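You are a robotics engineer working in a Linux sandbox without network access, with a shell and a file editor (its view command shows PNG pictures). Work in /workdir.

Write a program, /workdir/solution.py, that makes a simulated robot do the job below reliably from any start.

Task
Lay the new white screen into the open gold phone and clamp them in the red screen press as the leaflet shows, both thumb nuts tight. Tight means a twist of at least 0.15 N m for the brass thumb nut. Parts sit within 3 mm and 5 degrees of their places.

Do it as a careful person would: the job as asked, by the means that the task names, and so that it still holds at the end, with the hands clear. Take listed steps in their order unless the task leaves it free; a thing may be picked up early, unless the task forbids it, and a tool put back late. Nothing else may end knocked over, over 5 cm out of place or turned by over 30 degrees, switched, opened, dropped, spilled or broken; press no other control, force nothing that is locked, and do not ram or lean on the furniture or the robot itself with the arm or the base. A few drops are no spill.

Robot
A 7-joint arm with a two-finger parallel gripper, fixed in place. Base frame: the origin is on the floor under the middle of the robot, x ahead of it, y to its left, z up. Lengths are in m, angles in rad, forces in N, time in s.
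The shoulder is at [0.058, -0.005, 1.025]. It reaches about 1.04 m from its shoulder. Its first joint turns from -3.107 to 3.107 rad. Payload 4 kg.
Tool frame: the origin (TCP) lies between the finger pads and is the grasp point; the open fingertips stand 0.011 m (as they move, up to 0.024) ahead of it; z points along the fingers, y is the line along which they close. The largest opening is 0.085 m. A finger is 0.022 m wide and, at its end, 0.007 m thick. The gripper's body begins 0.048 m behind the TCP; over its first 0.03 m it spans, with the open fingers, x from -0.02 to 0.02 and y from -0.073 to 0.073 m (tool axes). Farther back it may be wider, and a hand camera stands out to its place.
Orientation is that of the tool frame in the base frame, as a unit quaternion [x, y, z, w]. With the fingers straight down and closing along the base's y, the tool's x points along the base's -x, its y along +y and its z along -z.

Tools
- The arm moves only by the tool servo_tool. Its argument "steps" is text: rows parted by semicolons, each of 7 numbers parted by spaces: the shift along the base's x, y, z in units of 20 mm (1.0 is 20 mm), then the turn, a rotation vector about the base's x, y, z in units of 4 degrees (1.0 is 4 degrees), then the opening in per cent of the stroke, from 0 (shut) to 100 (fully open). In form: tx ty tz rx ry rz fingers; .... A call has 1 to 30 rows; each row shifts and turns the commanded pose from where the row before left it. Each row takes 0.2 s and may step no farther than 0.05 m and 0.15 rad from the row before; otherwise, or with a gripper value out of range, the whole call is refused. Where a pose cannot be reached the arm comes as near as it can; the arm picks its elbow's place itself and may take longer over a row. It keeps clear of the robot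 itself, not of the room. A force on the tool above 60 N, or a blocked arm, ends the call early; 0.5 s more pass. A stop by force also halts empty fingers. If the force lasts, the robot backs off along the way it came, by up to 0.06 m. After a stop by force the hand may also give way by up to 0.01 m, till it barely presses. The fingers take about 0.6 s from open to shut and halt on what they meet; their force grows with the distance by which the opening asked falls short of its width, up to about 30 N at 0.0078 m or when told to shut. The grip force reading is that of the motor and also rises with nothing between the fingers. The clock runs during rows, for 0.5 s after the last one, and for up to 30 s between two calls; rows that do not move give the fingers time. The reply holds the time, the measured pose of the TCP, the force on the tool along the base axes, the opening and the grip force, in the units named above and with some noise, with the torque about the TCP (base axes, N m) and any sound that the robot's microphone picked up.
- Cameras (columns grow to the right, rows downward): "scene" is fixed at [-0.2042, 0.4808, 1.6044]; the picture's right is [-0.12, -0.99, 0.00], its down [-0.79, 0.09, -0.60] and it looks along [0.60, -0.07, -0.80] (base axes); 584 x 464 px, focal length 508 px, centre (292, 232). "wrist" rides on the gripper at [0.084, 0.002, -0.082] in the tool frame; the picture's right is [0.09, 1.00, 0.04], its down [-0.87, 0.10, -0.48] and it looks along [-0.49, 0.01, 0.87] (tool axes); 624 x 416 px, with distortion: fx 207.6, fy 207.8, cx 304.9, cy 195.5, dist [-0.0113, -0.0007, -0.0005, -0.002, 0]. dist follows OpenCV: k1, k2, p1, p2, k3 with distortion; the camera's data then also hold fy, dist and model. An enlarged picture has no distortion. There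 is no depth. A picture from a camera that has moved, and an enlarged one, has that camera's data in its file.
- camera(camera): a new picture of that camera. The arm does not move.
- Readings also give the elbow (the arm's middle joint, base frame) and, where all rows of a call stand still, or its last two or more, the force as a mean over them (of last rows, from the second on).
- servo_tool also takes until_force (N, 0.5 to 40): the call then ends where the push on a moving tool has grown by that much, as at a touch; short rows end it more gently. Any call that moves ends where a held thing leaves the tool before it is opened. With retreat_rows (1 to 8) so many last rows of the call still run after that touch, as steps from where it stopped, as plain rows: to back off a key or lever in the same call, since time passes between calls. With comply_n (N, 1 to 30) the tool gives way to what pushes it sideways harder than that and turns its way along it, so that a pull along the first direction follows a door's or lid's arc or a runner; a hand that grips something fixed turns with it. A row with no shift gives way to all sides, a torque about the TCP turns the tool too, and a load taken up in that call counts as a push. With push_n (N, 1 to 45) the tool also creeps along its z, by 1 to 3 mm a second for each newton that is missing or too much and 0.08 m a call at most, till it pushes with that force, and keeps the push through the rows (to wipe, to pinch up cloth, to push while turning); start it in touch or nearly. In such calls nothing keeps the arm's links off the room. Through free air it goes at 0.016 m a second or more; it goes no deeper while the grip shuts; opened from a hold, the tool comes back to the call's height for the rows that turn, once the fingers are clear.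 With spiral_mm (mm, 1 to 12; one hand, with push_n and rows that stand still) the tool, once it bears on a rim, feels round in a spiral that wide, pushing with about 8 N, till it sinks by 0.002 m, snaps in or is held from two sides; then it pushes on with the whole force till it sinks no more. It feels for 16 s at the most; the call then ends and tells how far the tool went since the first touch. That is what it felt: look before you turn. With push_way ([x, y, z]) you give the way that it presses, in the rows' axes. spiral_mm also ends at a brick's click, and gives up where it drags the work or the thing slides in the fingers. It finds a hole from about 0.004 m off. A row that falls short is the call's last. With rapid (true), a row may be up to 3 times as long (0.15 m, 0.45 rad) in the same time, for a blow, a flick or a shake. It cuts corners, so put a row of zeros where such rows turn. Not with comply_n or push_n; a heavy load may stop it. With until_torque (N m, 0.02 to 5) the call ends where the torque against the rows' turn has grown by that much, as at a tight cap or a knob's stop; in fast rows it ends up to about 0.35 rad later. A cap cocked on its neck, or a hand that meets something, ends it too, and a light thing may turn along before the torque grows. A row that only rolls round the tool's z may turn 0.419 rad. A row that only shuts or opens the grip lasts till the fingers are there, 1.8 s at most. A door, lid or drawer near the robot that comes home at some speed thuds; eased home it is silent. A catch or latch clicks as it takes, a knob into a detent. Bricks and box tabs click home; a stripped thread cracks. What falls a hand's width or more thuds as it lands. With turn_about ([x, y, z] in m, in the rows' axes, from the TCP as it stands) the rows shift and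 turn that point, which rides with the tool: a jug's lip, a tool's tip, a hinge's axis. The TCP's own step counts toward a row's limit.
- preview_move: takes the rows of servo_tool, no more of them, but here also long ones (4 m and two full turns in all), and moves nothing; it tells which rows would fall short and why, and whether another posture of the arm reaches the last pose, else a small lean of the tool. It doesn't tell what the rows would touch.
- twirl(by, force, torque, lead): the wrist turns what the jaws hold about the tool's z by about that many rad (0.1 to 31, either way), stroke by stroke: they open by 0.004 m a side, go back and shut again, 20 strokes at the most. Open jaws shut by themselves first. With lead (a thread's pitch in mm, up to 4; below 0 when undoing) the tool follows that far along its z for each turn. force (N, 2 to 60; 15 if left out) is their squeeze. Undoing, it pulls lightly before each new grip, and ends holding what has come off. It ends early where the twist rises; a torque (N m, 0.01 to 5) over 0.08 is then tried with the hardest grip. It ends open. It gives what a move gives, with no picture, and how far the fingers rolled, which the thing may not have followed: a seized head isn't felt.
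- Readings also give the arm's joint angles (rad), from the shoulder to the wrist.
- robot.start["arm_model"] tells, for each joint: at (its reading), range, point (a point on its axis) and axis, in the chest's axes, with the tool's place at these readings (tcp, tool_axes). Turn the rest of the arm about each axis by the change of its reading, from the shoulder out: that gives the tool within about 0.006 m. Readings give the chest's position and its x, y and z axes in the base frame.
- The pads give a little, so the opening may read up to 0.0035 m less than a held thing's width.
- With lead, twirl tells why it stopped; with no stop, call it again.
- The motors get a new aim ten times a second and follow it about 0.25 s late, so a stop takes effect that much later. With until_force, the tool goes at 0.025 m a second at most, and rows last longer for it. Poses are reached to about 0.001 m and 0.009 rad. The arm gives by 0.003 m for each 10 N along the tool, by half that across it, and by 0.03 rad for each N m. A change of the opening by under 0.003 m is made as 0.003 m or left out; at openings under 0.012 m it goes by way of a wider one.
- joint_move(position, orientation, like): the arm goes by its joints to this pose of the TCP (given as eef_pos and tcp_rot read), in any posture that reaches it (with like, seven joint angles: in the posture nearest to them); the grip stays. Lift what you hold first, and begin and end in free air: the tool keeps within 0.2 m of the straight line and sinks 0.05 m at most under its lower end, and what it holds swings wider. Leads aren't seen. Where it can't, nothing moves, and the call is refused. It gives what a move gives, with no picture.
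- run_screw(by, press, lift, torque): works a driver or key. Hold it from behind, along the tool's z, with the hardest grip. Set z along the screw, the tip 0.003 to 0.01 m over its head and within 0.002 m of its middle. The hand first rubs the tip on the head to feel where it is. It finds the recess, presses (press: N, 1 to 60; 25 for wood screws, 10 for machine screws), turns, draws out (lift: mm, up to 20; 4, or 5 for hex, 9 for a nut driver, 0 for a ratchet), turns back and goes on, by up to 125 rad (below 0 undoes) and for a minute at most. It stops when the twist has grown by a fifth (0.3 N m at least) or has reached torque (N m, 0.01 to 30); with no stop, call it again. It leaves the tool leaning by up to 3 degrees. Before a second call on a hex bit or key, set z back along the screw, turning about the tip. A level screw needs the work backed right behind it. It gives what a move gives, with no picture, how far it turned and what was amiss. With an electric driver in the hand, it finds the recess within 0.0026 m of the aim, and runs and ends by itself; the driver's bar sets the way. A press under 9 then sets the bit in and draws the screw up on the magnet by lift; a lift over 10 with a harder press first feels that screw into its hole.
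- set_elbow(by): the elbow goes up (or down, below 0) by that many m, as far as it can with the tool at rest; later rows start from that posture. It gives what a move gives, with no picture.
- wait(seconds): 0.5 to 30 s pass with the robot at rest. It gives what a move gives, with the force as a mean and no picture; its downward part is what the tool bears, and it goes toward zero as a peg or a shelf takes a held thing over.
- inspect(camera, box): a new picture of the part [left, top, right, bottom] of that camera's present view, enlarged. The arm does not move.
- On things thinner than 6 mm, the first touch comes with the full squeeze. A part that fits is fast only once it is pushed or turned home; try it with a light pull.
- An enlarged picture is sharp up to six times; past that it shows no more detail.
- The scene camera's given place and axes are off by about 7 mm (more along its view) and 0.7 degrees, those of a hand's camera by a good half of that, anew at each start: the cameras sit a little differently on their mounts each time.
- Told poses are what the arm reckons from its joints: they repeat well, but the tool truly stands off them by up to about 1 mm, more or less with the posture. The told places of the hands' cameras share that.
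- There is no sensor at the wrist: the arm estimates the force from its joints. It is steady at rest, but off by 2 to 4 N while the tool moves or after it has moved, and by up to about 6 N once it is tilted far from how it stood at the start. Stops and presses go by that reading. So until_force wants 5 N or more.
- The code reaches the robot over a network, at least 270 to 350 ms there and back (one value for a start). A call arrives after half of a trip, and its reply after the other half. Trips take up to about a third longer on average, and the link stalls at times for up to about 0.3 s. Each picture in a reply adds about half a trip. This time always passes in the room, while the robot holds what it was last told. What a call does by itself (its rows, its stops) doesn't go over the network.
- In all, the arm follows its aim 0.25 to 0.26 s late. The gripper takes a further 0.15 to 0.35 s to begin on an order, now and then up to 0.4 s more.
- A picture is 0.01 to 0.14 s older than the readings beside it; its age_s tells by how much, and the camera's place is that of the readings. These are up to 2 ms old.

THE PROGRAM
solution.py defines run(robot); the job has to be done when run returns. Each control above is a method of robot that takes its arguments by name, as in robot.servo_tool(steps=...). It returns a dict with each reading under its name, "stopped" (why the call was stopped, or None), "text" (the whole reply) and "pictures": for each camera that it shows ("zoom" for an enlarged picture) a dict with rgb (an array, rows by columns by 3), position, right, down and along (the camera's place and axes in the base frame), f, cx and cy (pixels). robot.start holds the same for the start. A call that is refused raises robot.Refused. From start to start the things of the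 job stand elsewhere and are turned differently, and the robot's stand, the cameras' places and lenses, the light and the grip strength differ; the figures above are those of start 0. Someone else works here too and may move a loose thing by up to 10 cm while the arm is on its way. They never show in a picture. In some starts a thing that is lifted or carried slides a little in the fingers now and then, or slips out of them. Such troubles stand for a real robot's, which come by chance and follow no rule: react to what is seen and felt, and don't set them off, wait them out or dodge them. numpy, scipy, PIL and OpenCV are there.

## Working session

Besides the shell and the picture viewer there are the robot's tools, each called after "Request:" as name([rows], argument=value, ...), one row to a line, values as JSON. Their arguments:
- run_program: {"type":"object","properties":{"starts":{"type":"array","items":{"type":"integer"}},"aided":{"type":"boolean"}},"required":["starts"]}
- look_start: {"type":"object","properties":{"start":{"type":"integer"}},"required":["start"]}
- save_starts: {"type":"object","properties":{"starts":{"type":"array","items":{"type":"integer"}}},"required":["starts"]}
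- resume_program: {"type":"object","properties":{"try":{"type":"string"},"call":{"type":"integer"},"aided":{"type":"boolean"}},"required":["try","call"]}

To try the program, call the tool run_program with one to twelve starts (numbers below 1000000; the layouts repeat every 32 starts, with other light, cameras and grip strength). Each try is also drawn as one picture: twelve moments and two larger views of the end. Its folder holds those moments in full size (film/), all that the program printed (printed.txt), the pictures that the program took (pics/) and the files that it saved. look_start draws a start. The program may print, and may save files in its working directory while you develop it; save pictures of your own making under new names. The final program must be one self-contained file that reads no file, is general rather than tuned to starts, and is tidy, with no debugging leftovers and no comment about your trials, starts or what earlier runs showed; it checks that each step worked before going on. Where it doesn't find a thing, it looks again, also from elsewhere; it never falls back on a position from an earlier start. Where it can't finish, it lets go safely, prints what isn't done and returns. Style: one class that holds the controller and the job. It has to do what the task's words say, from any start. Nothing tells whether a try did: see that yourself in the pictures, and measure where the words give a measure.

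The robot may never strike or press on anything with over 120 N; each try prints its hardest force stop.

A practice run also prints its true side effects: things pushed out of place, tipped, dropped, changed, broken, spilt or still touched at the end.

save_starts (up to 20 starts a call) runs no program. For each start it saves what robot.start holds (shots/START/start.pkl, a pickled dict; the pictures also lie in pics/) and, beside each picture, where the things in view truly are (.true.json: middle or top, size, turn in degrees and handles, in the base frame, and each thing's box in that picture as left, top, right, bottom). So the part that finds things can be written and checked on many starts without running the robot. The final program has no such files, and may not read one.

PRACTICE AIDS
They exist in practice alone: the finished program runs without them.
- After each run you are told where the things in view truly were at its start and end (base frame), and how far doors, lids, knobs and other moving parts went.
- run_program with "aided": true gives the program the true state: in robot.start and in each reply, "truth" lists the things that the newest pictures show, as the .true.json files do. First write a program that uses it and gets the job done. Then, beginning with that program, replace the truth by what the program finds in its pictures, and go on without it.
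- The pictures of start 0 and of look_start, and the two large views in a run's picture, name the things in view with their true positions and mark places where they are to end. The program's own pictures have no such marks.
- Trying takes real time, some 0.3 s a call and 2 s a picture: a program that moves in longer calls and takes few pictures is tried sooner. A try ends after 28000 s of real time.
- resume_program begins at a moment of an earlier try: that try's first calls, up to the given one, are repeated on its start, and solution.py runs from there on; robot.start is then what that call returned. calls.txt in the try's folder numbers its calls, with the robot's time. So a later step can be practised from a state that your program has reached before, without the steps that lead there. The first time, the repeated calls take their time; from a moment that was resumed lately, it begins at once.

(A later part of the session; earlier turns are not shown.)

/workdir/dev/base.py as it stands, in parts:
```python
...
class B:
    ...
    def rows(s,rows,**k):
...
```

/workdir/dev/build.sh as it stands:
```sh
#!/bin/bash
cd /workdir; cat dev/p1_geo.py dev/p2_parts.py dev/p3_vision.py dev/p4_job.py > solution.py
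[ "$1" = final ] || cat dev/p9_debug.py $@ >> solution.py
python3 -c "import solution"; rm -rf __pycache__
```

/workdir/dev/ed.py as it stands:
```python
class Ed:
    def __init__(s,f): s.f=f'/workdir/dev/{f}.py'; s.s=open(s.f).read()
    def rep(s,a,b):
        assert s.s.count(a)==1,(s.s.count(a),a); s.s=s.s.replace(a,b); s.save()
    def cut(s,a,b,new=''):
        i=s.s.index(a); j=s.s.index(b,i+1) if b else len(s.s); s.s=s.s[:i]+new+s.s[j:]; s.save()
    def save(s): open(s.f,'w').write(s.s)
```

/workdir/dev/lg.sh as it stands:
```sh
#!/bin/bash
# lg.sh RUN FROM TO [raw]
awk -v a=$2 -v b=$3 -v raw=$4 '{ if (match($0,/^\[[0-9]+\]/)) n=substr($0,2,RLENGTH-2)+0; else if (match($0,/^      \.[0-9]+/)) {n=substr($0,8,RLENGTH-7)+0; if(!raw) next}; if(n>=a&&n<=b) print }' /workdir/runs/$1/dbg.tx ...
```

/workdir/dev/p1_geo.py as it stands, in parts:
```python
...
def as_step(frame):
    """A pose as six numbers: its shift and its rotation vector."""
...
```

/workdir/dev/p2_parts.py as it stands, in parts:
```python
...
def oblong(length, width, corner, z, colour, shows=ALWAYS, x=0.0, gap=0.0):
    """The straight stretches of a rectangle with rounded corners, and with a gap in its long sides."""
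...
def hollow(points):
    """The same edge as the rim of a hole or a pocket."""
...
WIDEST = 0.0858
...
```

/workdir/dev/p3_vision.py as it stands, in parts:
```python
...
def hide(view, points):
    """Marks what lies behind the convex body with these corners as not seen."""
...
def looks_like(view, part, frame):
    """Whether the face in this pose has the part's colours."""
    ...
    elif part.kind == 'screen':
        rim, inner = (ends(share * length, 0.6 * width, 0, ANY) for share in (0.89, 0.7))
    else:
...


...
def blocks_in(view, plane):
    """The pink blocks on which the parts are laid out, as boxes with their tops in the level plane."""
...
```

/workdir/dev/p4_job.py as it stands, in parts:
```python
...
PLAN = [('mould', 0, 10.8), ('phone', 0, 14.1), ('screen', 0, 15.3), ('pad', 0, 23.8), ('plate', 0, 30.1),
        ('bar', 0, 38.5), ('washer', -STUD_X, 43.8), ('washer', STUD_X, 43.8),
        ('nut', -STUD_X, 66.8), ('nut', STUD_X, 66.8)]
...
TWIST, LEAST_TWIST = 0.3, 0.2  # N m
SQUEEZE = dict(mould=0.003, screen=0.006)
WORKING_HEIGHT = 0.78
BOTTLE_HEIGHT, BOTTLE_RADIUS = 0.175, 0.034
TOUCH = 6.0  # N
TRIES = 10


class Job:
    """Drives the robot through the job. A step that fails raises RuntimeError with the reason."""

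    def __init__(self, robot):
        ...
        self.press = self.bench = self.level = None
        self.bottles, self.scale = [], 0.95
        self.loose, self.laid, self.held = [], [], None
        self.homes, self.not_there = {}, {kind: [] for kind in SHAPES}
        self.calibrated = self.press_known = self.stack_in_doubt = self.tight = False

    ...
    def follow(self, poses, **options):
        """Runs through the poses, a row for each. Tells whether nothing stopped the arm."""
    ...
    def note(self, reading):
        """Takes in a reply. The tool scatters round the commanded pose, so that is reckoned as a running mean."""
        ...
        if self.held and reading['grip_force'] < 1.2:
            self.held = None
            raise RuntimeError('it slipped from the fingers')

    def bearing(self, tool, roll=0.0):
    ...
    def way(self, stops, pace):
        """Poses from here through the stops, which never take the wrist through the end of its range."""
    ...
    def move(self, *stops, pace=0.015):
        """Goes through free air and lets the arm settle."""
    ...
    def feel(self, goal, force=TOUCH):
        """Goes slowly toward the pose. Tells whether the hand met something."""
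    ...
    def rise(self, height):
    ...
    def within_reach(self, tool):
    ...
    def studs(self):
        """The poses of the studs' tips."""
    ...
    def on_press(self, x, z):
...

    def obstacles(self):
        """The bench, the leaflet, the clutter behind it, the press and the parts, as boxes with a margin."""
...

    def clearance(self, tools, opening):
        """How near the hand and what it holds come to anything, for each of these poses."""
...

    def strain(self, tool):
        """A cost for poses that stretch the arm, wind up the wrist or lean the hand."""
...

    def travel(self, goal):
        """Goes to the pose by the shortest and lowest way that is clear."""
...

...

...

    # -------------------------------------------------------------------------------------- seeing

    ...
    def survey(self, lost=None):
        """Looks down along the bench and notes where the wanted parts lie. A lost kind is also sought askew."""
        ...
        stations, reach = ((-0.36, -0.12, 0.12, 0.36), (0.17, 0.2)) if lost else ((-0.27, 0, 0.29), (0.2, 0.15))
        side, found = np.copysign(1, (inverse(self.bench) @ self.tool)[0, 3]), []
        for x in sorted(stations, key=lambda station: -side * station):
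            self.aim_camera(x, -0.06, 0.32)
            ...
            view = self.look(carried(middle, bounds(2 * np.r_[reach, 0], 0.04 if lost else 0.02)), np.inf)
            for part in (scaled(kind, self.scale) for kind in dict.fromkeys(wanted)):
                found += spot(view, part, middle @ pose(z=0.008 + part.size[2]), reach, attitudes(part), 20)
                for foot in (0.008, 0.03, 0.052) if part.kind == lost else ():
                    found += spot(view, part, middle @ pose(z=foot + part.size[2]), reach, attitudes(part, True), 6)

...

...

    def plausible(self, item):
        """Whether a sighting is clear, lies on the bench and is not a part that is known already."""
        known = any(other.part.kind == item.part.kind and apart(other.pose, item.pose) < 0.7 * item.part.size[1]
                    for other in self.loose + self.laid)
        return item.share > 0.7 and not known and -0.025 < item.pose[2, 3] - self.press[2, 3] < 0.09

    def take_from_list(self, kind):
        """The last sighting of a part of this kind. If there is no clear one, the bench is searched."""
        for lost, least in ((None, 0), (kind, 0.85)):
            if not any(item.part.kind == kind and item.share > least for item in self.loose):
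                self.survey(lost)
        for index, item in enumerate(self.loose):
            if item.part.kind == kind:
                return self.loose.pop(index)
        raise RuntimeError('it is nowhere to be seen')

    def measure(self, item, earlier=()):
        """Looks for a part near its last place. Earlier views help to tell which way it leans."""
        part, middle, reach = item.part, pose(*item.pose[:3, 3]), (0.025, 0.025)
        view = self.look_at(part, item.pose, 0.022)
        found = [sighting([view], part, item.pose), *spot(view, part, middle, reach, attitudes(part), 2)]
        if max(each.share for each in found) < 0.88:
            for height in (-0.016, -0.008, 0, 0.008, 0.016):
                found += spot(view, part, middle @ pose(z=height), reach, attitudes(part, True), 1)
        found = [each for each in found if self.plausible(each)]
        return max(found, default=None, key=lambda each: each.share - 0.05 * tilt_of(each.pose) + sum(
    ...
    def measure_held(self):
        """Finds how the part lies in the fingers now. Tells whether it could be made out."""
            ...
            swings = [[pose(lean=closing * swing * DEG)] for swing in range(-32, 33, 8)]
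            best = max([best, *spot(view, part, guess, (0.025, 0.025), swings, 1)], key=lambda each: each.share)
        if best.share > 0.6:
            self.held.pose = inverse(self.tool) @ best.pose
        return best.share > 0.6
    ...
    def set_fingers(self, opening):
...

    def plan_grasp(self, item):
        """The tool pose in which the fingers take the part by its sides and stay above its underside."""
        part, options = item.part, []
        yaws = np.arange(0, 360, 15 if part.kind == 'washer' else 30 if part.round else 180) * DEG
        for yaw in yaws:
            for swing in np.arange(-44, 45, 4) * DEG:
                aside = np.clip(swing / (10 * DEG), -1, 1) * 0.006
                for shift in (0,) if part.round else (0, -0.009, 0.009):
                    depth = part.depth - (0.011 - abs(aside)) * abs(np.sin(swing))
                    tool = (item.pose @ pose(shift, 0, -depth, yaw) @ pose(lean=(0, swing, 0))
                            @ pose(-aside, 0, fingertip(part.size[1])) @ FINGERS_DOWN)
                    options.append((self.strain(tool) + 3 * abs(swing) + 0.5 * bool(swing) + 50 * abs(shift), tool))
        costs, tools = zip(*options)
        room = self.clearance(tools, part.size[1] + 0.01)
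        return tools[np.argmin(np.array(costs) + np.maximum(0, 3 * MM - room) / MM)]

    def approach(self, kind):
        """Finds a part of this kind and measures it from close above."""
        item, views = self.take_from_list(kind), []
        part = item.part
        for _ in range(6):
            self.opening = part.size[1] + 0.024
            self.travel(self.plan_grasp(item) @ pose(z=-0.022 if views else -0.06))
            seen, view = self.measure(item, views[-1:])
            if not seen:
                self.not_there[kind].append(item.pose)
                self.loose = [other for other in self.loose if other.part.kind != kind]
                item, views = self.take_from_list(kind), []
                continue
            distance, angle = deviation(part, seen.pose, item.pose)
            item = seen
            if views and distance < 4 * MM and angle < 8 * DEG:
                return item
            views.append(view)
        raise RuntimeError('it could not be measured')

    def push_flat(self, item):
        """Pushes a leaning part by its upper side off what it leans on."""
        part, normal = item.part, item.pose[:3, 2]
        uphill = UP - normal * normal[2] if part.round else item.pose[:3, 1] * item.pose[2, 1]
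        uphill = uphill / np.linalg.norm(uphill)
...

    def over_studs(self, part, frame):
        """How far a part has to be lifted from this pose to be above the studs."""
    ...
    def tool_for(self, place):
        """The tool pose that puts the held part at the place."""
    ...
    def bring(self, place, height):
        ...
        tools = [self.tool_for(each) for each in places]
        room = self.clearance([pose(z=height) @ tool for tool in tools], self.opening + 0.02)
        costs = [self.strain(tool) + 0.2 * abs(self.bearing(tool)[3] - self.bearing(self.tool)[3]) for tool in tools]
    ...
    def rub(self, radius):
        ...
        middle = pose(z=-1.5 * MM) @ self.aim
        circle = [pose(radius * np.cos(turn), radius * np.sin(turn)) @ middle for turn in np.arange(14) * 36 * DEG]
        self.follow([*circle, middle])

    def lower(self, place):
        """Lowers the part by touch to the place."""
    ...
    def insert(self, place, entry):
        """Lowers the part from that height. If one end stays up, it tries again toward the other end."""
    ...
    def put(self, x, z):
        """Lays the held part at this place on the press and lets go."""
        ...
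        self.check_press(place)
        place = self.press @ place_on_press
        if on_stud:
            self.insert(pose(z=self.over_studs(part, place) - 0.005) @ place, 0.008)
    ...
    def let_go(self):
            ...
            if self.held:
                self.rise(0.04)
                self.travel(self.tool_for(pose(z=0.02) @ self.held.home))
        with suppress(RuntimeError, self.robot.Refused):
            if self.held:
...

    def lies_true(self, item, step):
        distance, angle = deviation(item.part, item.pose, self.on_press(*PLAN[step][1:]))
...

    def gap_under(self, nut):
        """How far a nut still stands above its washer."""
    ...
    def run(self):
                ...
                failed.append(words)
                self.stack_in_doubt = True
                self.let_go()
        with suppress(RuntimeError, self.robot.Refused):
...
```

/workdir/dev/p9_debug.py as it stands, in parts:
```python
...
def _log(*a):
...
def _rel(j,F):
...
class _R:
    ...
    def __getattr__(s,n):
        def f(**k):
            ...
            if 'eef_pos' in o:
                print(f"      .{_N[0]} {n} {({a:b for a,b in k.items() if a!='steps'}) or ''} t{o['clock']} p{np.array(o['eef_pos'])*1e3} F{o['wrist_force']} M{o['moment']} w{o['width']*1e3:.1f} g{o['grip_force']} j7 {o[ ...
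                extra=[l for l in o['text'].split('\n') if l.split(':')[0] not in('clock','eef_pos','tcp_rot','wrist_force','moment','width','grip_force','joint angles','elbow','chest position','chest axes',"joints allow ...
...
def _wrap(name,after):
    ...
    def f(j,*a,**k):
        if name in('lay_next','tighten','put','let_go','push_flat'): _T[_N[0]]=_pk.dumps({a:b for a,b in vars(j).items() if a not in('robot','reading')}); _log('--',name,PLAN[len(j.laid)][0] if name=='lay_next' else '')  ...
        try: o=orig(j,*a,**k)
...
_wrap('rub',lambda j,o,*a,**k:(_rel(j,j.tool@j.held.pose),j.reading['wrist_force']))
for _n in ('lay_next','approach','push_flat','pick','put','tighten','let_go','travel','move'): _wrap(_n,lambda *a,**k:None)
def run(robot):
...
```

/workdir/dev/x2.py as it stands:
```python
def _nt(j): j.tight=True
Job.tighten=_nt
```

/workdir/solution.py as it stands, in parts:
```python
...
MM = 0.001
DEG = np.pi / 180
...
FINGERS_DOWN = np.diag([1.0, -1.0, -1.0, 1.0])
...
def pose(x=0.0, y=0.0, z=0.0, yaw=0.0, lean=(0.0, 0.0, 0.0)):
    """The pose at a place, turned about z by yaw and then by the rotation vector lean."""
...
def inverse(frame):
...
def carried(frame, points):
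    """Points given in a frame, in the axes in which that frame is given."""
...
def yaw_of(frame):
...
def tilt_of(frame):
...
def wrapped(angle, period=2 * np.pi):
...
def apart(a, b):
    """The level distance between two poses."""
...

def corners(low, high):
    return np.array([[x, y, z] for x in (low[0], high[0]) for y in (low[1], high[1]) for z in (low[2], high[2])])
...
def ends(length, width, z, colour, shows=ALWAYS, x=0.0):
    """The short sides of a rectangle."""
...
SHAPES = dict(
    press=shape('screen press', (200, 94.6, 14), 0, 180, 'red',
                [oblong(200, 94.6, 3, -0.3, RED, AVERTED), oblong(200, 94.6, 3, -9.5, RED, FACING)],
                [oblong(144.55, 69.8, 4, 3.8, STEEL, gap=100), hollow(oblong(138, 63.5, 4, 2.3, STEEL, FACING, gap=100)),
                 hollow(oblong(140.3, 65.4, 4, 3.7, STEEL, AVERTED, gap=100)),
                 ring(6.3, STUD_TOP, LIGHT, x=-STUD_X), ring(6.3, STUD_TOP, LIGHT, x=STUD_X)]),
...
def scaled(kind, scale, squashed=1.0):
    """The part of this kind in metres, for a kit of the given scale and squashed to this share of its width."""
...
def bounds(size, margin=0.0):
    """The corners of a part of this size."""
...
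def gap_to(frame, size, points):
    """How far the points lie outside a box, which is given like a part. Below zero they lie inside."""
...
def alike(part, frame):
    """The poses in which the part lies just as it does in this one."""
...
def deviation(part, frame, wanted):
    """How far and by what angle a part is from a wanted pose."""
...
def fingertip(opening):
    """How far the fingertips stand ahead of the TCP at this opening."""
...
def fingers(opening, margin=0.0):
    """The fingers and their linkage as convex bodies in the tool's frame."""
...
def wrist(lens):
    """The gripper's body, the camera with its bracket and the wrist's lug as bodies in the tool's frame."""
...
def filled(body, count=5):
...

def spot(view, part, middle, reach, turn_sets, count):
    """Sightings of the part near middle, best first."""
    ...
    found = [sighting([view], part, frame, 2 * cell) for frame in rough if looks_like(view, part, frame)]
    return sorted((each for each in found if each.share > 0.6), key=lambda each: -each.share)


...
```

View /workdir/v/a.png

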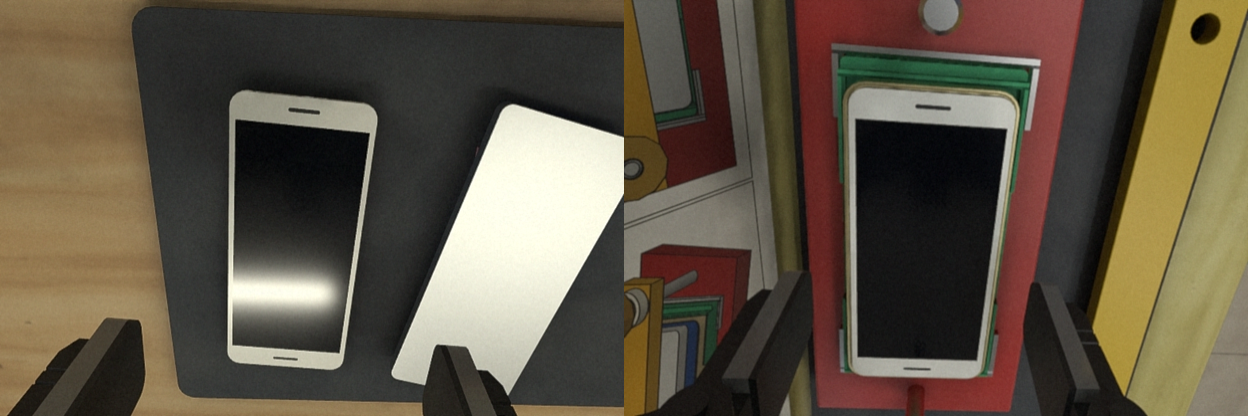

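```bash
cd /workdir; cat > /tmp/e.py <<'E'
import sys; sys.path.insert(0,'/workdir/dev')
from ed import Ed
Ed('p3_vision').rep("ends(share * length, 0.6 * width","ends(share * length, 0.7 * width")
e=Ed('p4_job')
e.rep("SQUEEZE = dict(mould=0.003, screen=0.006)","SQUEEZE = dict(mould=0.003, screen=0.006, pad=0.0055)")
e.rep("BOTTLE_HEIGHT, BOTTLE_RADIUS = 0.175, 0.034\n",'''BOTTLE_HEIGHT, BOTTLE_RADIUS = 0.175, 0.034
# Boxes that the hand keeps out of, given like parts in the frame of the bench under the press.
BENCH = pose(), (3, 3, 0.1)
MAT = pose(0, -0.0275, 0.005), (0.77, 0.158, 0.1)
LEAFLET = pose(-0.035, 0.131, 0.132, lean=(63 * DEG, 0, 0)), (0.44, 0.31, 0.1)
CLUTTER = pose(0, 0.42, 0.19), (3, 0.4, 0.2)
''')
e.rep('''        self.bottles, self.scale = [], 0.95
        self.loose, self.laid, self.held = [], [], None
        self.homes, self.not_there = {}, {kind: [] for kind in SHAPES}
''','''        self.bottles, self.blocks, self.scale = [], [], 0.95
        self.loose, self.laid, self.held = [], [], None
        self.homes, self.expected, self.tried = {}, {}, []
        self.not_there = {kind: [] for kind in SHAPES}
''')
e.rep('''            self.held = None
            raise RuntimeError('it slipped from the fingers')
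''','''            kind, self.held = self.held.part.kind, None
            if apart(self.expected[kind], self.tool) > 0.03:
                self.forget(kind)
            raise RuntimeError('it slipped from the fingers')
''')
e.cut('    def obstacles(self):','    def strain(self','''    def on_stud(self, item):
        return any(gap_to(item.pose, item.part.size, (*stud[:2, 3], item.pose[2, 3])) < 0 for stud in self.studs())

    def obstacles(self):
        """All that the hand must not hit, as boxes with a margin."""
        boxes = [(self.bench @ frame, size) for frame, size in (BENCH, MAT, LEAFLET, CLUTTER)] + self.blocks
        boxes += [(self.press, scaled('press', self.scale).size)]
        boxes += [(stud, (0.01, 0.01, 0.06)) for stud in self.studs()]
        boxes += [(item.pose, item.part.size) for item in self.loose + self.laid]
        bottles = [(top @ pose(z=-0.03), (0, 0, BOTTLE_HEIGHT), BOTTLE_RADIUS + 0.01) for top in self.bottles]
        return [(frame, size, 0) for frame, size in boxes] + bottles

    def gaps(self, tools, opening):
        """How near the hand and what it holds come to each obstacle (rows) in each of these poses (columns)."""
        points = [filled(body, 4) for body in fingers(opening) + wrist(self.mount[:3, 3])]
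        if self.held:
            points.append(carried(self.held.pose, filled(bounds(self.held.part.size), 11)[::11]))
        points = np.vstack(points)
        swept = np.stack([carried(tool, points) for tool in tools])
        return np.array([gap_to(frame, size, swept).min(axis=1) - margin for frame, size, margin in self.obstacles()])

''')
e.cut('    def travel(self, goal):','    # -------------------------------------------------------------------------------------- seeing','''    def times_tried(self, tool):
        """How often the fingers have been put there for the present part."""
        return sum(apart(tool, old) < 0.012 and abs(tool[:3, 1] @ old[:3, 1]) > 0.8 for old in self.tried)

    def hindrance(self, tools, opening):
        """A cost for each pose: its strain, its lack of room, and that it has been tried in vain."""
        lack = np.maximum(0, 3 * MM - self.gaps(tools, opening)).sum(axis=0) / MM
        return lack + [self.strain(tool) + 10 * self.times_tried(tool) for tool in tools]

    def stand_off(self, tool, least):
        """The pose that lies behind this one by so much, or by more if the hand is not clear there."""
        tools = [tool @ pose(z=-back) for back in least + np.arange(0, 0.06, 0.01)]
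        return tools[np.minimum(self.gaps(tools, self.opening).min(axis=0), 3 * MM).argmax()]

    def route(self, stops):
        """Poses through the stops, each lifted until it is clear of everything. A part is carried low."""
        poses = [self.aim, *self.way(stops, 0.01 if self.held else 0.015)]
        if self.held:
            poses = [pose(z=min(self.aim[2, 3], stops[-1][2, 3]) - each[2, 3]) @ each for each in poses]
        indices = tight = np.arange(len(poses))
        lifts = np.zeros(len(poses))

        def lifted(chosen):
            return [self.within_reach(pose(z=lifts[index]) @ poses[index]) for index in chosen]

        while len(tight) and lifts.max() < 0.25:
            gaps = self.gaps(lifted(tight), self.opening)
            # Parts that someone has moved may lie anywhere on the bench, which is the first obstacle.
            lack = np.maximum(0.009 - gaps.min(axis=0), 0.029 - gaps[0])
            tight, lack = tight[lack > 0], lack[lack > 0]
            lifts[tight] += np.maximum(lack, 4 * MM)
        lifts = (lifts - 0.015 * np.maximum(abs(indices - indices[:, None]) - 1, 0)).max(axis=1)
        return [*lifted([*indices[:-1:2], -1]), stops[-1]]

    def travel(self, goal):
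        """Goes to the pose, straight or by a lane in front of the studs, whichever is shorter and lower."""
        def length(route):
            legs = np.diff([stop[:3, 3] for stop in (self.aim, *route)], axis=0)
            return np.linalg.norm(legs * (1, 1, 4), axis=1).sum()

        best = self.route([goal])
        for lane in (-0.025, -0.05, -0.075):
            stops = [self.press @ pose(y=lane - end[1, 3]) @ end for end in inverse(self.press) @ [self.aim, goal]]
            if length([*stops, goal]) < length(best):
                best = min(best, self.route([*stops, goal]), key=length)
        self.move(*best, pace=0.03)

''')
e.rep('''        side, found = np.copysign(1, (inverse(self.bench) @ self.tool)[0, 3]), []
''','''        side, found, self.blocks = np.copysign(1, (inverse(self.bench) @ self.tool)[0, 3]), [], []
''')
e.rep('''            for part in (scaled(kind, self.scale) for kind in dict.fromkeys(wanted)):
''','''            self.blocks += blocks_in(view, self.bench @ pose(z=0.012), *MAT)
            for part in (scaled(kind, self.scale) for kind in dict.fromkeys(wanted)):
'''.replace(', *MAT',''))
e.rep("(0.008, 0.03, 0.052) if","(0.008, 0.03, 0.05, 0.07) if")
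e.cut('    def plausible(self','    def measure(self, item','''    def plausible(self, item):
        """Whether a sighting is clear, lies on the bench, and is neither printed on the leaflet nor known already."""
        known = any(other.part.kind == item.part.kind and apart(other.pose, item.pose) < 0.7 * item.part.size[1]
                    for other in self.loose + self.laid)
        place = carried(inverse(self.bench), item.pose[:3, 3])
        printed = gap_to(*LEAFLET, (*place[:2], 0)) < 0
        return item.share > 0.7 and not known and not printed and -0.003 < place[2] < 0.11

    def forget(self, kind):
        self.expected.pop(kind, None)
        self.loose = [item for item in self.loose if item.part.kind != kind]

    def last_known(self, kind):
        """Where a part of this kind should be or was seen last. If that is not clear, the bench is searched."""
        if kind in self.expected:
            return SimpleNamespace(part=scaled(kind, self.scale), pose=self.expected[kind])
        for lost, least in ((None, 0), (kind, 0.85)):
            if not any(item.part.kind == kind and item.share > least for item in self.loose):
                self.survey(lost)
        for index, item in enumerate(self.loose):
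            if item.part.kind == kind:
                return self.loose.pop(index)
        raise RuntimeError('it is nowhere to be seen')

''')
e.rep('''            best = max([best, *spot(view, part, guess, (0.025, 0.025), swings, 1)], key=lambda each: each.share)
''','''            best = max([best, *spot(view, part, guess, (0.025, 0.025), swings, 1)],
                       key=lambda each: each.share - np.dot((4, 0.3), deviation(part, each.pose, guess)))
''')
e.cut('    def plan_grasp(self','    def over_studs(self','''    def plan_grasp(self, item):
        """The tool pose in which the fingers take the part by its sides and stay above its underside."""
        part, costs, tools = item.part, [], []
        for yaw in np.arange(0, 360, 15 if part.kind == 'washer' else 30 if part.round else 180) * DEG:
            for swing in np.arange(-44, 45, 4) * DEG:
                aside = np.clip(swing / (10 * DEG), -1, 1) * 0.006
                depth = part.depth - (0.011 - abs(aside)) * abs(np.sin(swing))
                for shift in (0,) if part.round else (0, -0.009, 0.009):
                    costs.append(3 * abs(swing) + 0.5 * bool(swing) + 50 * abs(shift))
                    tools.append(item.pose @ pose(shift, 0, -depth, yaw) @ pose(lean=(0, swing, 0))
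                                 @ pose(-aside, 0, fingertip(part.size[1])) @ FINGERS_DOWN)
        return tools[np.argmin(costs + self.hindrance(tools, part.size[1] + PLAY))]

    def approach(self, kind):
        """Finds a part of this kind and measures it from close above."""
        item, views = self.last_known(kind), []
        for _ in range(6):
            self.opening = item.part.size[1] + 0.024
            self.travel(self.stand_off(self.plan_grasp(item), 0.022 if views else 0.06))
            seen, view = self.measure(item, views[-1:])
            if not seen:
                self.not_there[kind].append(item.pose)
                self.forget(kind)
                item, views = self.last_known(kind), []
                continue
            distance, angle = deviation(item.part, seen.pose, item.pose)
            item, self.expected[kind] = seen, seen.pose
            if views and distance < 4 * MM and angle < 8 * DEG:
                return item
            views.append(view)
        self.not_there[kind].append(item.pose)
        self.forget(kind)
        raise RuntimeError('it could not be measured')

    def can_take(self, item):
        """Whether the part lies so that the fingers may get round it."""
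        grasp = self.plan_grasp(item)
        leaning = item.part.kind != 'nut' and abs(grasp[2, 1]) > np.sin(22 * DEG)
        cramped = self.gaps([grasp], item.part.size[1] + PLAY).min() < -6 * MM
        return self.on_stud(item) or not (leaning or cramped or self.times_tried(grasp))

    def prospect(self, item, shift):
        """A cost for where a part would lie flat after this shift: hard to take, blocked, or off the mat."""
        part = item.part
        foot = carried(item.pose, bounds(part.size))[:, 2].min()
        frame = pose(*item.pose[:2, 3] + shift[:2], foot + part.size[2], yaw_of(item.pose))
        tools = [frame @ pose(z=fingertip(part.size[1]) - 2 * MM, yaw=yaw * DEG) @ FINGERS_DOWN
                 for yaw in range(0, 360, 45 if part.round else 180)]
        cramped = np.mean([self.hindrance(tools, part.size[1] + play) for play in (PLAY, 3 * PLAY)], axis=0).min()
        body = carried(frame, filled(bounds(part.size), 6))
        blocked = np.any([gap_to(box, size, body) < margin for box, size, margin in self.obstacles()], axis=0).mean()
        beyond = abs(carried(inverse(self.bench @ MAT[0]), frame[:3, 3])) - np.array(MAT[1]) / 2 + 0.02
        return cramped + 40 * blocked + 300 * max(0, *beyond[:2])

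    def shove(self, item):
        """Pushes a part by its side, or else drags it by its top, to where it is easier to take."""
        part, options, self.opening = item.part, [], 0.0

        def best_tool(at):
            tools = [at @ pose(z=fingertip(0), yaw=yaw * DEG) @ FINGERS_DOWN for yaw in range(0, 360, 90)]
            return min(zip(self.hindrance(tools, 0), tools), key=lambda option: option[0])

        top_cost, top = best_tool(pose(*item.pose[:3, 3], yaw_of(item.pose)))
        for side in range(0, 360, 45 if part.round else 90):
            rim = item.pose @ pose(yaw=side * DEG) @ pose(part.size[int(side % 180 > 0)] / 2)
            beside = pose(*rim[:3, 3], yaw_of(rim)) @ pose(0.016, 0, -3 * MM)
            cost, tool = best_tool(beside)
            to_rim = -0.007 * beside[:3, 0]
            for slant in (0,) if part.round else (0, -40, 40):
                shift = -0.025 * (beside @ pose(yaw=slant * DEG))[:3, 0]
                prospect = self.prospect(item, shift)
                options.append((prospect + 2 * cost + 0.05 * abs(slant), self.push, tool, [to_rim, to_rim + shift]))
                options.append((prospect + 2 * top_cost + 4 + 20 * tilt_of(item.pose), self.stroke, top, [shift]))
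        _, action, tool, shifts = min(options, key=lambda option: option[0])
        self.tried.append(tool)
        self.loose.append(item)
        try:
            self.travel(self.stand_off(tool, 0.02))
        finally:
            self.loose.pop()
        action(tool, [pose(*shift) for shift in shifts])
        self.expected[part.kind] = pose(*0.6 * shifts[-1]) @ item.pose

    def push(self, tool, moves):
        """Lowers the fingertips beside a part and makes these moves, as far as nothing holds them back."""
        if self.feel(pose(z=-0.006) @ tool):
            self.rise(0.7 * MM)
        self.follow(self.way([move @ self.aim for move in moves], 3 * MM), until_force=2 * TOUCH)
        self.move(pose(*-0.3 * moves[0][:2, 3], 0.004) @ self.aim)
        self.rise(0.03)

    def stroke(self, tool, moves):
        """Sets the fingertips on a part and makes these moves under light pressure."""
        if not self.feel(pose(z=-0.008) @ tool):
            raise RuntimeError('the fingertips do not meet it')
        self.follow(self.way([move @ self.aim for move in moves], 3 * MM), push_n=8)
        self.rise(0.03)

    def pick(self, item):
        """Grips the part and lifts it a little."""
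        part, grasp = item.part, self.plan_grasp(item)
        self.opening = part.size[1] + PLAY
        self.tried.append(grasp)
        self.move(self.stand_off(grasp, part.depth + 0.004))
        self.feel(grasp)
        if np.linalg.norm((self.tool - grasp)[:3, 3]) > 2.5 * MM + max(0, part.depth - part.size[2]) / 2:
            raise RuntimeError('the fingers do not get round it')
        self.set_fingers(part.size[1] + 1 * MM)
        self.set_fingers(part.size[1] - SQUEEZE.get(part.kind, 0.009))
        if self.reading['grip_force'] < 2 or self.reading['width'] > part.size[1] + 3 * MM:
            raise RuntimeError('the fingers missed it')
        if part.kind == 'pad':
            part = scaled('pad', self.scale, self.reading['width'] / part.size[1])
        home = self.homes.setdefault(len(self.laid), item.pose)
        self.held, self.tried = SimpleNamespace(part=part, pose=inverse(self.tool) @ item.pose, home=home), []
        self.rise(self.over_studs(part, item.pose) + 0.005 if self.on_stud(item) else 0.018)
        self.measure_held()

''')
e.rep("TOUCH = 6.0  # N\n","PLAY = 0.007  # by how much the open fingers are wider than the part\nTOUCH = 6.0  # N\n")
e.rep("room = self.clearance([pose(z=height) @ tool for tool in tools], self.opening + 0.02)","room = self.gaps([pose(z=height) @ tool for tool in tools], self.opening + 0.02).min(axis=0)")
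e.rep('''        place = self.press @ place_on_press
''','''        place = self.expected[part.kind] = self.press @ place_on_press
''')
e.rep('''                self.rise(0.04)
                self.travel(self.tool_for(pose(z=0.02) @ self.held.home))
''','''                self.expected[self.held.part.kind] = self.held.home
                self.rise(0.01)
                self.travel(self.tool_for(pose(z=0.02) @ self.held.home))
''')
e.cut('    def lies_true(self','    def gap_under(self','''    def lies_true(self, item, leeway=1.0):
        """Whether the part lies in the next place on the press."""
        place = self.on_press(*PLAN[len(self.laid)][1:])
        _, angle = deviation(item.part, item.pose, place)
        errors = apart(item.pose, place), abs(item.pose - place)[2, 3], angle
        return max(np.divide(errors, (1.8 * MM, 3 * MM, 3 * DEG))) < leeway

    def look_again(self, kind):
        """Measures a part that has just been left in its place."""
        item, _ = self.measure(self.last_known(kind))
        if not item:
            raise RuntimeError('it is not in its place')
        self.expected[kind] = item.pose
        return item

    def bed_in(self, screen):
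        """Slides the screen onto the phone's middle and circles with it, so that it sinks into the frame."""
        phone, self.opening = self.laid[-1].pose, 0.012
        lies = pose(*screen.pose[:3, 3], yaw_of(screen.pose))
        wanted = pose(*phone[:2, 3], lies[2, 3], yaw_of(lies) + wrapped(yaw_of(phone) - yaw_of(lies), np.pi))
        tools = [twin @ pose(z=fingertip(self.opening)) @ FINGERS_DOWN for twin in alike(screen.part, lies)]
        tool = max(tools, key=lambda each: each[:3, 0] @ self.tool[:3, 0])
        self.move(pose(z=0.01) @ tool)
        self.stroke(tool, [shift @ wanted @ inverse(lies) for shift in [pose(), *circle(1 * MM)]])

    def check_stack(self):
        """Makes sure that the part laid last has not been knocked out of its place."""
        turn = yaw_of(inverse(self.press) @ self.tool @ self.held.pose)
        self.travel(self.tool_for(self.on_press(0, PLAN[len(self.laid)][2]) @ pose(0, -0.08, 0.02, turn)))
        top = self.laid.pop()
        seen, _ = self.measure(top)
        if not seen or not self.lies_true(seen):
            self.expected[top.part.kind] = (seen or top).pose
            raise RuntimeError(f'the {top.part.name} under it has to be looked at again')
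        self.laid.append(seen)

    def lay_next(self):
        """Fetches the next part, lays it in its place and checks how it lies."""
        kind, x, z = PLAN[len(self.laid)]
        item, leeway = self.approach(kind), 2.5 if kind == 'screen' else 1.0
        if not self.lies_true(item, leeway):
            for _ in range(4):
                if self.can_take(item):
                    break
                self.shove(item)
                item = self.approach(kind)
            self.pick(item)
            if self.stack_in_doubt and self.laid and not item.part.round:
                self.check_stack()
            self.put(x, z)
            item = self.look_again(kind)
        if kind == 'screen' and self.lies_true(item, leeway):
            self.bed_in(item)
            item = self.look_again(kind)
        if not self.lies_true(item):
            raise RuntimeError('it does not lie true')
        self.laid.append(item)
        del self.expected[kind]
        self.stack_in_doubt = False

''')
e.rep('''        circle = [pose(radius * np.cos(turn), radius * np.sin(turn)) @ middle for turn in np.arange(14) * 36 * DEG]
        self.follow([*circle, middle])
''','''        self.follow([shift @ middle for shift in circle(radius)])
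''')
e.rep("                self.stack_in_doubt = True\n","                self.stack_in_doubt |= bool(self.laid) and apart(self.tool, self.press) < 0.14\n")
g=Ed('p1_geo')
g.rep('def corners(low, high):','''def circle(radius):
    """Shifts that lead round a level circle and back to its middle."""
    return [pose(radius * np.cos(turn), radius * np.sin(turn)) for turn in np.arange(14) * 36 * DEG] + [pose()]


def corners(low, high):''')
v=Ed('p3_vision')
v.rep('''    return sorted((each for each in found if each.share > 0.6), key=lambda each: -each.share)
''','''    clear = [each for each in found if each.share > 0.6 and slant(view, each.pose) < 72 * DEG]
    return sorted(clear, key=lambda each: -each.share)
''')
v.rep('def spot(view,','''def slant(view, frame):
    """The angle between the normal of a part's top and its line of sight."""
    eye = carried(inverse(frame), view.pose[:3, 3])
    return np.arccos(eye[2] / np.linalg.norm(eye))


def spot(view,''')
e.s=e.s.replace("for slant in (0,) if","for veer in (0,) if").replace("yaw=slant * DEG","yaw=veer * DEG").replace("abs(slant)","abs(veer)"); e.save()
d=Ed('p9_debug')
d.s=d.s.replace("'push_flat'","'shove'").replace("j7 {o['joint angles'][6]}","j7 {o['joint angles']}")
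d.rep("for _n in ('lay_next'","""def _ps(j,o,tool,moves): return _rel(j,tool@pose(z=fingertip(0))@FINGERS_DOWN),'by',j.press[:3,:3].T@(moves[-1]@tool-tool)[:3,3]*1e3
_wrap('push',_ps); _wrap('stroke',_ps)
for _n in ('lay_next'""")
E
python3 /tmp/e.py; dev/build.sh; awk 'length>120' dev/p[1-4]_[gpvj]*.py; grep -n "clearance\|take_from_list" dev/p4_job.py dev/p9_debug.py
python3 - <<'E'
import sys; sys.path.insert(0,'/workdir')
from solution import *
for y in (.05,.06,.065,.07,.08,.12,.16,.2): print(y,gap_to(*LEAFLET,(0,y,0)))
E
```

```text
                [oblong(144.55, 69.8, 4, 3.8, STEEL, gap=100), hollow(oblong(138, 63.5, 4, 2.3, STEEL, FACING, gap=100)),
0.05 0.012244782493637626
0.06 0.003334717251753952
0.065 -0.0011203153691878853
0.07 -0.0055753479901297295
0.08 -0.014233623320418554
0.12 -0.032393243310000416
0.16 -0.014234064832917157
0.2 0.02140619613461757
```

```bash
cd /workdir; cat > /tmp/e.py <<'E'
import sys; sys.path.insert(0,'/workdir/dev')
from ed import Ed
e=Ed('p4_job')
e.cut('        place = carried(inverse(self.bench), item.pose[:3, 3])\n','    def forget','''        return item.share > 0.7 and not known and -0.003 < (item.pose - self.bench)[2, 3] < 0.11

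''')
e.rep("Whether a sighting is clear, lies on the bench, and is neither printed on the leaflet nor known already.","Whether a sighting is clear, lies on the bench and is not a part that is known already.")
e.rep("            self.blocks += blocks_in(","            hide(view, carried(self.bench @ LEAFLET[0], bounds(np.array(LEAFLET[1]))))\n            self.blocks += blocks_in(")
p=Ed('p2_parts')
p.rep("gap=100), hollow(oblong(138,","gap=100),\n                 hollow(oblong(138,")
E
python3 /tmp/e.py
cat > dev/x3.py <<'E'
_DROPS=dict(mould=1,phone=2,screen=2,pad=1,plate=2,bar=2,washer=2,nut=2); _done={}; _arm=[0]
_bring0=Job.bring; _move0=Job.move
def _bring(j,*a):
    n=len(j.laid)
    if _done.get(n,0)<_DROPS.get(j.held.part.kind,0): _done[n]=_done.get(n,0)+1; _arm[0]=1
    return _bring0(j,*a)
def _move(j,*stops,pace=.015):
    if not _arm[0]: return _move0(j,*stops,pace=pace)
    _arm[0]=0; poses=j.way(stops,pace)+[stops[-1]]*3; rng=np.random.default_rng(int(abs(j.tool.sum())*1e7)); cut=int(rng.integers(1,min(28,len(poses)-1))); rows=[]
    for i,goal in enumerate(poses[:cut+2]):
        if i==cut: j.opening=scaled(j.held.part.kind,j.scale).size[1]+.003; _log('DROP',j.held.part.kind,_rel(j,goal@j.held.pose))
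        rows.append(' '.join(f'{x:.4f}' for x in (*(goal-j.aim)[:3,3]/.02,*as_step(goal@inverse(j.aim))[3:]/(4*DEG),100*j.opening/WIDEST))); j.aim=goal
    j.note(j.robot.servo_tool(steps='; '.join(rows))); j.follow([j.aim]*3); raise RuntimeError('drop did not take')
Job.bring=_bring; Job.move=_move
E
dev/build.sh dev/x2.py
```

```text
(no output)
```

Request:
run_program(starts=[14,4], aided=true)

```text
start 14: the program ran to its end; ended at 696 s after 315 calls; force stops 0; side effects: none; picture: runs/033_start14/film.png
truly, at the start (base frame, m): green silicone mould middle [0.603, 0.262, 0.786], turned 6.0 degrees; open gold phone middle [0.632, -0.059, 0.785], turned -176.0 degrees; new white screen middle [0.579, 0.436, 0.782], turned 173.0 degrees; blue foam pad middle [0.662, -0.14, 0.785], turned -177.0 degrees; silver pressure plate middle [0.596, 0.349, 0.784], turned -177.0 degrees; yellow cross bar middle [0.564, 0.099, 0.785], turned -84.0 degrees; white washer middle [0.693, -0.198, 0.783], turned 101.0 degrees; white washer middle [0.698, -0.238, 0.783], turned 112.0 degrees; brass thumb nut middle [0.789, -0.279, 0.775], turned -35.0 degrees; brass thumb nut middle [0.59, -0.211, 0.781], turned 25.0 degrees; long black board middle [0.62, 0.105, 0.774], turned -84.0 degrees
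truly, at the end (base frame, m): green silicone mould middle [0.648, 0.108, 0.794], turned 96.0 degrees; open gold phone middle [0.648, 0.107, 0.799], turned -84.0 degrees; new white screen middle [0.648, 0.107, 0.802], turned 97.0 degrees; blue foam pad middle [0.649, 0.109, 0.807], turned -83.0 degrees; silver pressure plate middle [0.649, 0.109, 0.815], turned -83.0 degrees; yellow cross bar middle [0.649, 0.109, 0.822], turned -83.0 degrees; white washer middle [0.658, 0.023, 0.829], turned 112.0 degrees; white washer middle [0.639, 0.195, 0.829], turned 164.0 degrees; brass thumb nut middle [0.658, 0.023, 0.847], turned -46.0 degrees; brass thumb nut middle [0.639, 0.194, 0.847], turned 51.0 degrees; red screen press middle [0.648, 0.108, 0.813], turned -84.0 degrees; long black board middle [0.62, 0.105, 0.774], turned -84.0 degrees; leaflet middle [0.805, 0.161, 0.901], turned -84.0 degrees; UV lamp start key middle [0.951, -0.001, 0.845], slid to -0.0 (shut 0.0, open 0.001); screen cloth middle [0.873, -0.14, 0.769], its own corners [[0.788, -0.075, 0.769], [0.808, -0.221, 0.769], [0.954, -0.204, 0.769], [0.934, -0.058, 0.769]], 100% lying open; water bottle cap middle [0.898, -0.283, 0.935], turned -93.0 degrees
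truly, parts that move: UV lamp start key slides from 0 (shut) to 1 (open) mm: -0 at the start, -0 to -0 on the way, -0 at the end; UV lamp drawer slides from 0 (shut) to 154 (open) mm: 0 at the start, 0 to 0 on the way, 0 at the end; ultrasonic bath lid turns from 0 (shut) to 105 (open) degrees: -0 at the start, -0 to -0 on the way, -0 at the end; ultrasonic bath start key slides from 0 (shut) to 1 (open) mm: -0 at the start, -0 to -0 on the way, -0 at the end; warming plate switch turns from -14 (shut) to 14 (open) degrees: -14 at the start, -14 to -14 on the way, -14 at the end; warming plate dial turns from 0 (shut) to 180 (open) degrees: 132.4 at the start, 132.4 to 132.4 on the way, 132.4 at the end
Trouble in laying the foam pad: it slipped from the fingers.
Trouble in laying the foam pad: it slipped from the fingers.
Trouble in laying the foam pad: it slipped from the fingers.
Trouble in laying the foam pad: the arm was stopped: stopped in row 3: the held thing left the tool; the commanded pose is now the measured one.
Trouble in laying the left washer: it slipped from the fingers.
Done: all parts are in the press and both nuts are tight.

start 4: the program ran to its end; ended at 508 s after 243 calls; force stops 0; side effects: none; picture: runs/033_start4/film.png
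truly, at the start (base frame, m): green silicone mould middle [0.359, 0.429, 0.787], turned 47.0 degrees; open gold phone middle [0.648, 0.153, 0.785], turned 53.0 degrees; new white screen middle [0.228, 0.554, 0.783], turned -109.0 degrees; blue foam pad middle [0.595, 0.198, 0.786], turned -126.0 degrees; silver pressure plate middle [0.297, 0.488, 0.785], turned -142.0 degrees; yellow cross bar middle [0.453, 0.264, 0.786], turned -30.0 degrees; white washer middle [0.724, 0.138, 0.785], turned 120.0 degrees; white washer middle [0.757, 0.107, 0.785], turned -55.0 degrees; brass thumb nut middle [0.674, 0.012, 0.779], turned -52.0 degrees; brass thumb nut middle [0.783, 0.191, 0.776], turned -85.0 degrees; long black board middle [0.474, 0.321, 0.776], turned -43.0 degrees; red screen press middle [0.494, 0.342, 0.81], turned -43.0 degrees
truly, at the end (base frame, m): green silicone mould middle [0.494, 0.343, 0.793], turned -43.0 degrees; open gold phone middle [0.494, 0.343, 0.798], turned -43.0 degrees; blue foam pad middle [0.494, 0.342, 0.806], turned 137.0 degrees; silver pressure plate middle [0.494, 0.342, 0.812], turned 137.0 degrees; yellow cross bar middle [0.494, 0.342, 0.819], turned -43.0 degrees; white washer middle [0.551, 0.289, 0.825], turned 129.0 degrees; white washer middle [0.436, 0.396, 0.825], turned -51.0 degrees; brass thumb nut middle [0.437, 0.395, 0.842], turned -58.0 degrees; brass thumb nut middle [0.55, 0.289, 0.842], turned -88.0 degrees; red screen press middle [0.494, 0.342, 0.81], turned -43.0 degrees; long black board middle [0.474, 0.321, 0.776], turned -43.0 degrees; leaflet middle [0.578, 0.483, 0.902], turned -43.0 degrees; screen cloth middle [0.825, 0.297, 0.77], its own corners [[0.718, 0.292, 0.77], [0.828, 0.194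, 0.77], [0.929, 0.301, 0.77], [0.819, 0.399, 0.77]], 100% lying open; water bottle middle [0.928, 0.218, 0.855], turned -21.0 degrees; UV curing lamp middle [0.822, 0.57, 0.82], turned -44.0 degrees
truly, parts that move: ultrasonic bath start key slides from 0 (shut) to 1 (open) mm: -0 at the start, -0 to -0 on the way, -0 at the end; UV lamp start key slides from 0 (shut) to 1 (open) mm: -0 at the start, -0 to -0 on the way, -0 at the end; warming plate switch turns from -14 (shut) to 14 (open) degrees: -14 at the start, -14 to -14 on the way, -14 at the end; warming plate dial turns from 0 (shut) to 180 (open) degrees: 86.1 at the start, 86.1 to 86.1 on the way, 86.1 at the end
Done: all parts are in the press and both nuts are tight.
```

```bash
cd /workdir; dev/lg.sh 033_start14 30 175 | grep -v "^ [a-z]* \[" | head -90; tail -1 runs/033*/dbg.txt; python3 dev/tt.py '033*' mould phone screen
```

```text
[31] measure mould [-157.3 -28. 3.1 -0.2 0. 90. ] q0.97
[37] measure_held mould [ 0.2 0.1 10.3 -0. -0.4 0.1] q0.98 w62.1/61.9
[39] measure_held mould [ 1.1 -0.1 10.3 0.2 -0.3 0.1] q0.98 w62.1/61.9
[41] measure_held mould [ 1.2 0.1 10. 0.2 -0.3 0.1] q0.96 w62.1/61.9
[45] feel [ -0.1 -0.2 10.7 -0. -0.1 179.9] False [-1.0, -1.0, 5.7]
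[46] measure_held mould [ 0.4 -0.3 10.7 0.3 0.3 0.1] q0.95 w62.1/61.9
[49] measure mould [ 0.3 -0.1 11.3 -0.2 -0.9 179.9] q0.94
[49] -- lay_next phone
[51] measure phone [164.6 -34. 0.5 -0.1 0.1 -92.7] q1.00
[53] measure phone [164.3 -33.8 0.5 -0.1 0.1 -92.7] q1.00
[59] measure_held phone [ -0.3 -0.1 4.9 0.2 0.2 -179.9] q0.94 w56.8/56.9
[61] measure_held phone [ 0. 0. 5.4 0.3 0.2 -179.8] q1.00 w56.8/56.9
[65] feel [ 0.3 0.2 14.7 0.2 -0.1 0. ] True [1.2, -0.1, 2.3]
[66] measure_held phone [ -0.1 -0. 5.2 0.4 0. -179.8] q1.00 w56.8/56.9
[69] measure phone [ 0.3 0.2 14.4 -0.2 -0. 0. ] q0.98
[69] -- lay_next screen
[72] measure screen [-333.6 -31.8 -3.9 -0.1 -0. 77. ] q0.98
[74] measure screen [-333.5 -31.5 -3.9 -0.1 -0. -103. ] q0.98
[80] measure_held screen [ -0.6 -0.2 4.6 -0.3 0.4 -180. ] q0.99 w53.6/53.3
[82] measure_held screen [ -0.3 -0.1 4.6 -0.3 0.2 -179.9] q0.94 w53.6/53.3
[86] feel [ 0.2 0.7 18.5 -0.2 0.1 -179.9] False [-0.6, 0.2, 4.1]
[87] measure_held screen [ -0.4 -0.1 4.5 -0.3 0.2 -179.9] q1.00 w53.6/53.3
[90] measure screen [ 1.4 -0.3 15.6 0. 0.2 -179.8] q1.00
[94] stroke [ 1.4 -0.3 15.9 0. 0. 0.2] by [-1.1 0.4 0. ]
[95] measure screen [ 0.7 0.2 15.6 0. 0. -179.9] q1.00
[95] -- lay_next pad
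[97] measure pad [247.8 -14.5 1.1 -0.2 -0. 86.2] q0.82
[99] measure pad [248. -14.2 1. -0.2 0. 86.2] q0.82
[104] > mean force: [1.62, 2.02, 0.21] / stopped in row 6: the held thing left the tool
[104] FAIL move it slipped from the fingers
[106] -- lay_next pad
[108] measure pad [243.7 -13.7 1. 0. 0.1 89.1] q1.00
[110] measure pad [243.9 -12.1 1.1 -1.1 -0. 89.2] q0.81
[114] > mean force: [-1.14, 1.18, 0.78] / stopped in row 2: the held thing left the tool
[116] measure_held pad [-1.2 0.1 9.9 0.2 -0.8 0.2] q0.84 w51.9/52.5
[118] measure_held pad [-1.5 0.1 9.6 0.3 -0.8 0.1] q1.00 w51.9/52.5
[122] FAIL feel it slipped from the fingers
[124] -- lay_next pad
[126] measure pad [ -1.3 1. 24.1 -0.1 -0.7 -180. ] q0.95
[128] measure pad [ -1.8 1.2 24.1 -0.1 -0.9 -179.9] q0.95
[132] > mean force: [0.64, -0.32, 1.58] / stopped in row 2: the held thing left the tool
[133] > stopped in row 2: the held thing left the tool
[133] FAIL move it slipped from the fingers
[135] -- lay_next pad
[137] measure pad [ -1.6 0.5 23.7 -0.2 -1.1 179.9] q0.93
[139] measure pad [ -1.7 0.7 23.8 -0.3 -1.1 179.9] q0.90
[143] > mean force: [0.77, 0.27, 1.38] / stopped in row 2: the held thing left the tool
[144] > stopped in row 3: the held thing left the tool
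[144] FAIL move the arm was stopped: stopped in row 3: the held thing left the tool
[145] FAIL move it slipped from the fingers
[147] -- lay_next pad
[153] survey (None,) 
[155] measure pad [-1.5 -0.1 23.7 -0.1 -0.8 0.1] q0.94
[157] measure pad [-1.7 -0.2 23.7 -0.2 -1. 0.1] q0.99
[157] -- lay_next plate
[159] measure plate [-244.3 -24.9 -0.9 -0.2 -0. 86.9] q1.00
[161] measure plate [-244.4 -24.8 -0.6 -0.1 0.1 86.9] q1.00
[167] measure_held plate [-0.5 0.2 6.3 -0.4 0.2 0.1] q0.92 w58.9/58.7
[169] measure_held plate [-0.4 0. 6.4 -0.2 0.1 0.1] q1.00 w58.9/58.7
[173] feel [ -0.2 0.6 29.3 0.1 -0. -179.9] False [1.2, 0.9, 3.4]
[174] measure_held plate [-0.8 0.1 6.5 -0. 0.1 -0.1] q0.99 w58.9/58.7
runs/033_start14 true press in my frame [0.2 0.1] k 0.995
   mould 38:[ 0.   0.  31.8] 40:[ 1.  -0.1 31.8] 42:[ 0.   0.  32.8] 44:[ 0.   0.  12.8] 45:[0.  0.  5.8]
   phone 65:[ 1.  -0.1 10.8] 93:[ 0.   0.  10.8] 132:[ 0.1  1.  10.8] 143:[ 0.   0.  10.8] 144:[ 1.  -0.1 10.8]
   screen 132:[ 0.1  1.  13.8] 133:[ 0.   0.  13.8] 143:[ 1.  -0.1 13.8] 144:[ 0.9 -1.1 13.8] 173:[ 1.  -0.1 13.8]
runs/033_start4 true press in my frame [0.4 0.7] k 0.902
   mould 38:[-1.4  0.  31.6] 42:[-2.1 -0.6 11.6] 43:[-1.4  0.   5.6] 92:[-0.7  0.7  5.6] 110:[-0.7  0.7  4.6]
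   phone 58:[-0.7  0.7 36.6] 60:[-0.7  0.7 35.6] 62:[-0.7 -0.7 15.6] 63:[-1.4  0.   9.6] 85:[-0.7  0.7  9.6]
   screen 92:[-0.7  0.7 12.6] 175:[ 0.   0.  12.6] 195:[-0.7  0.7 12.6] 196:[ 0.   0.  12.6] 216:[-0.7  0.7 12.6]tail: option used in invalid context -- 1
```

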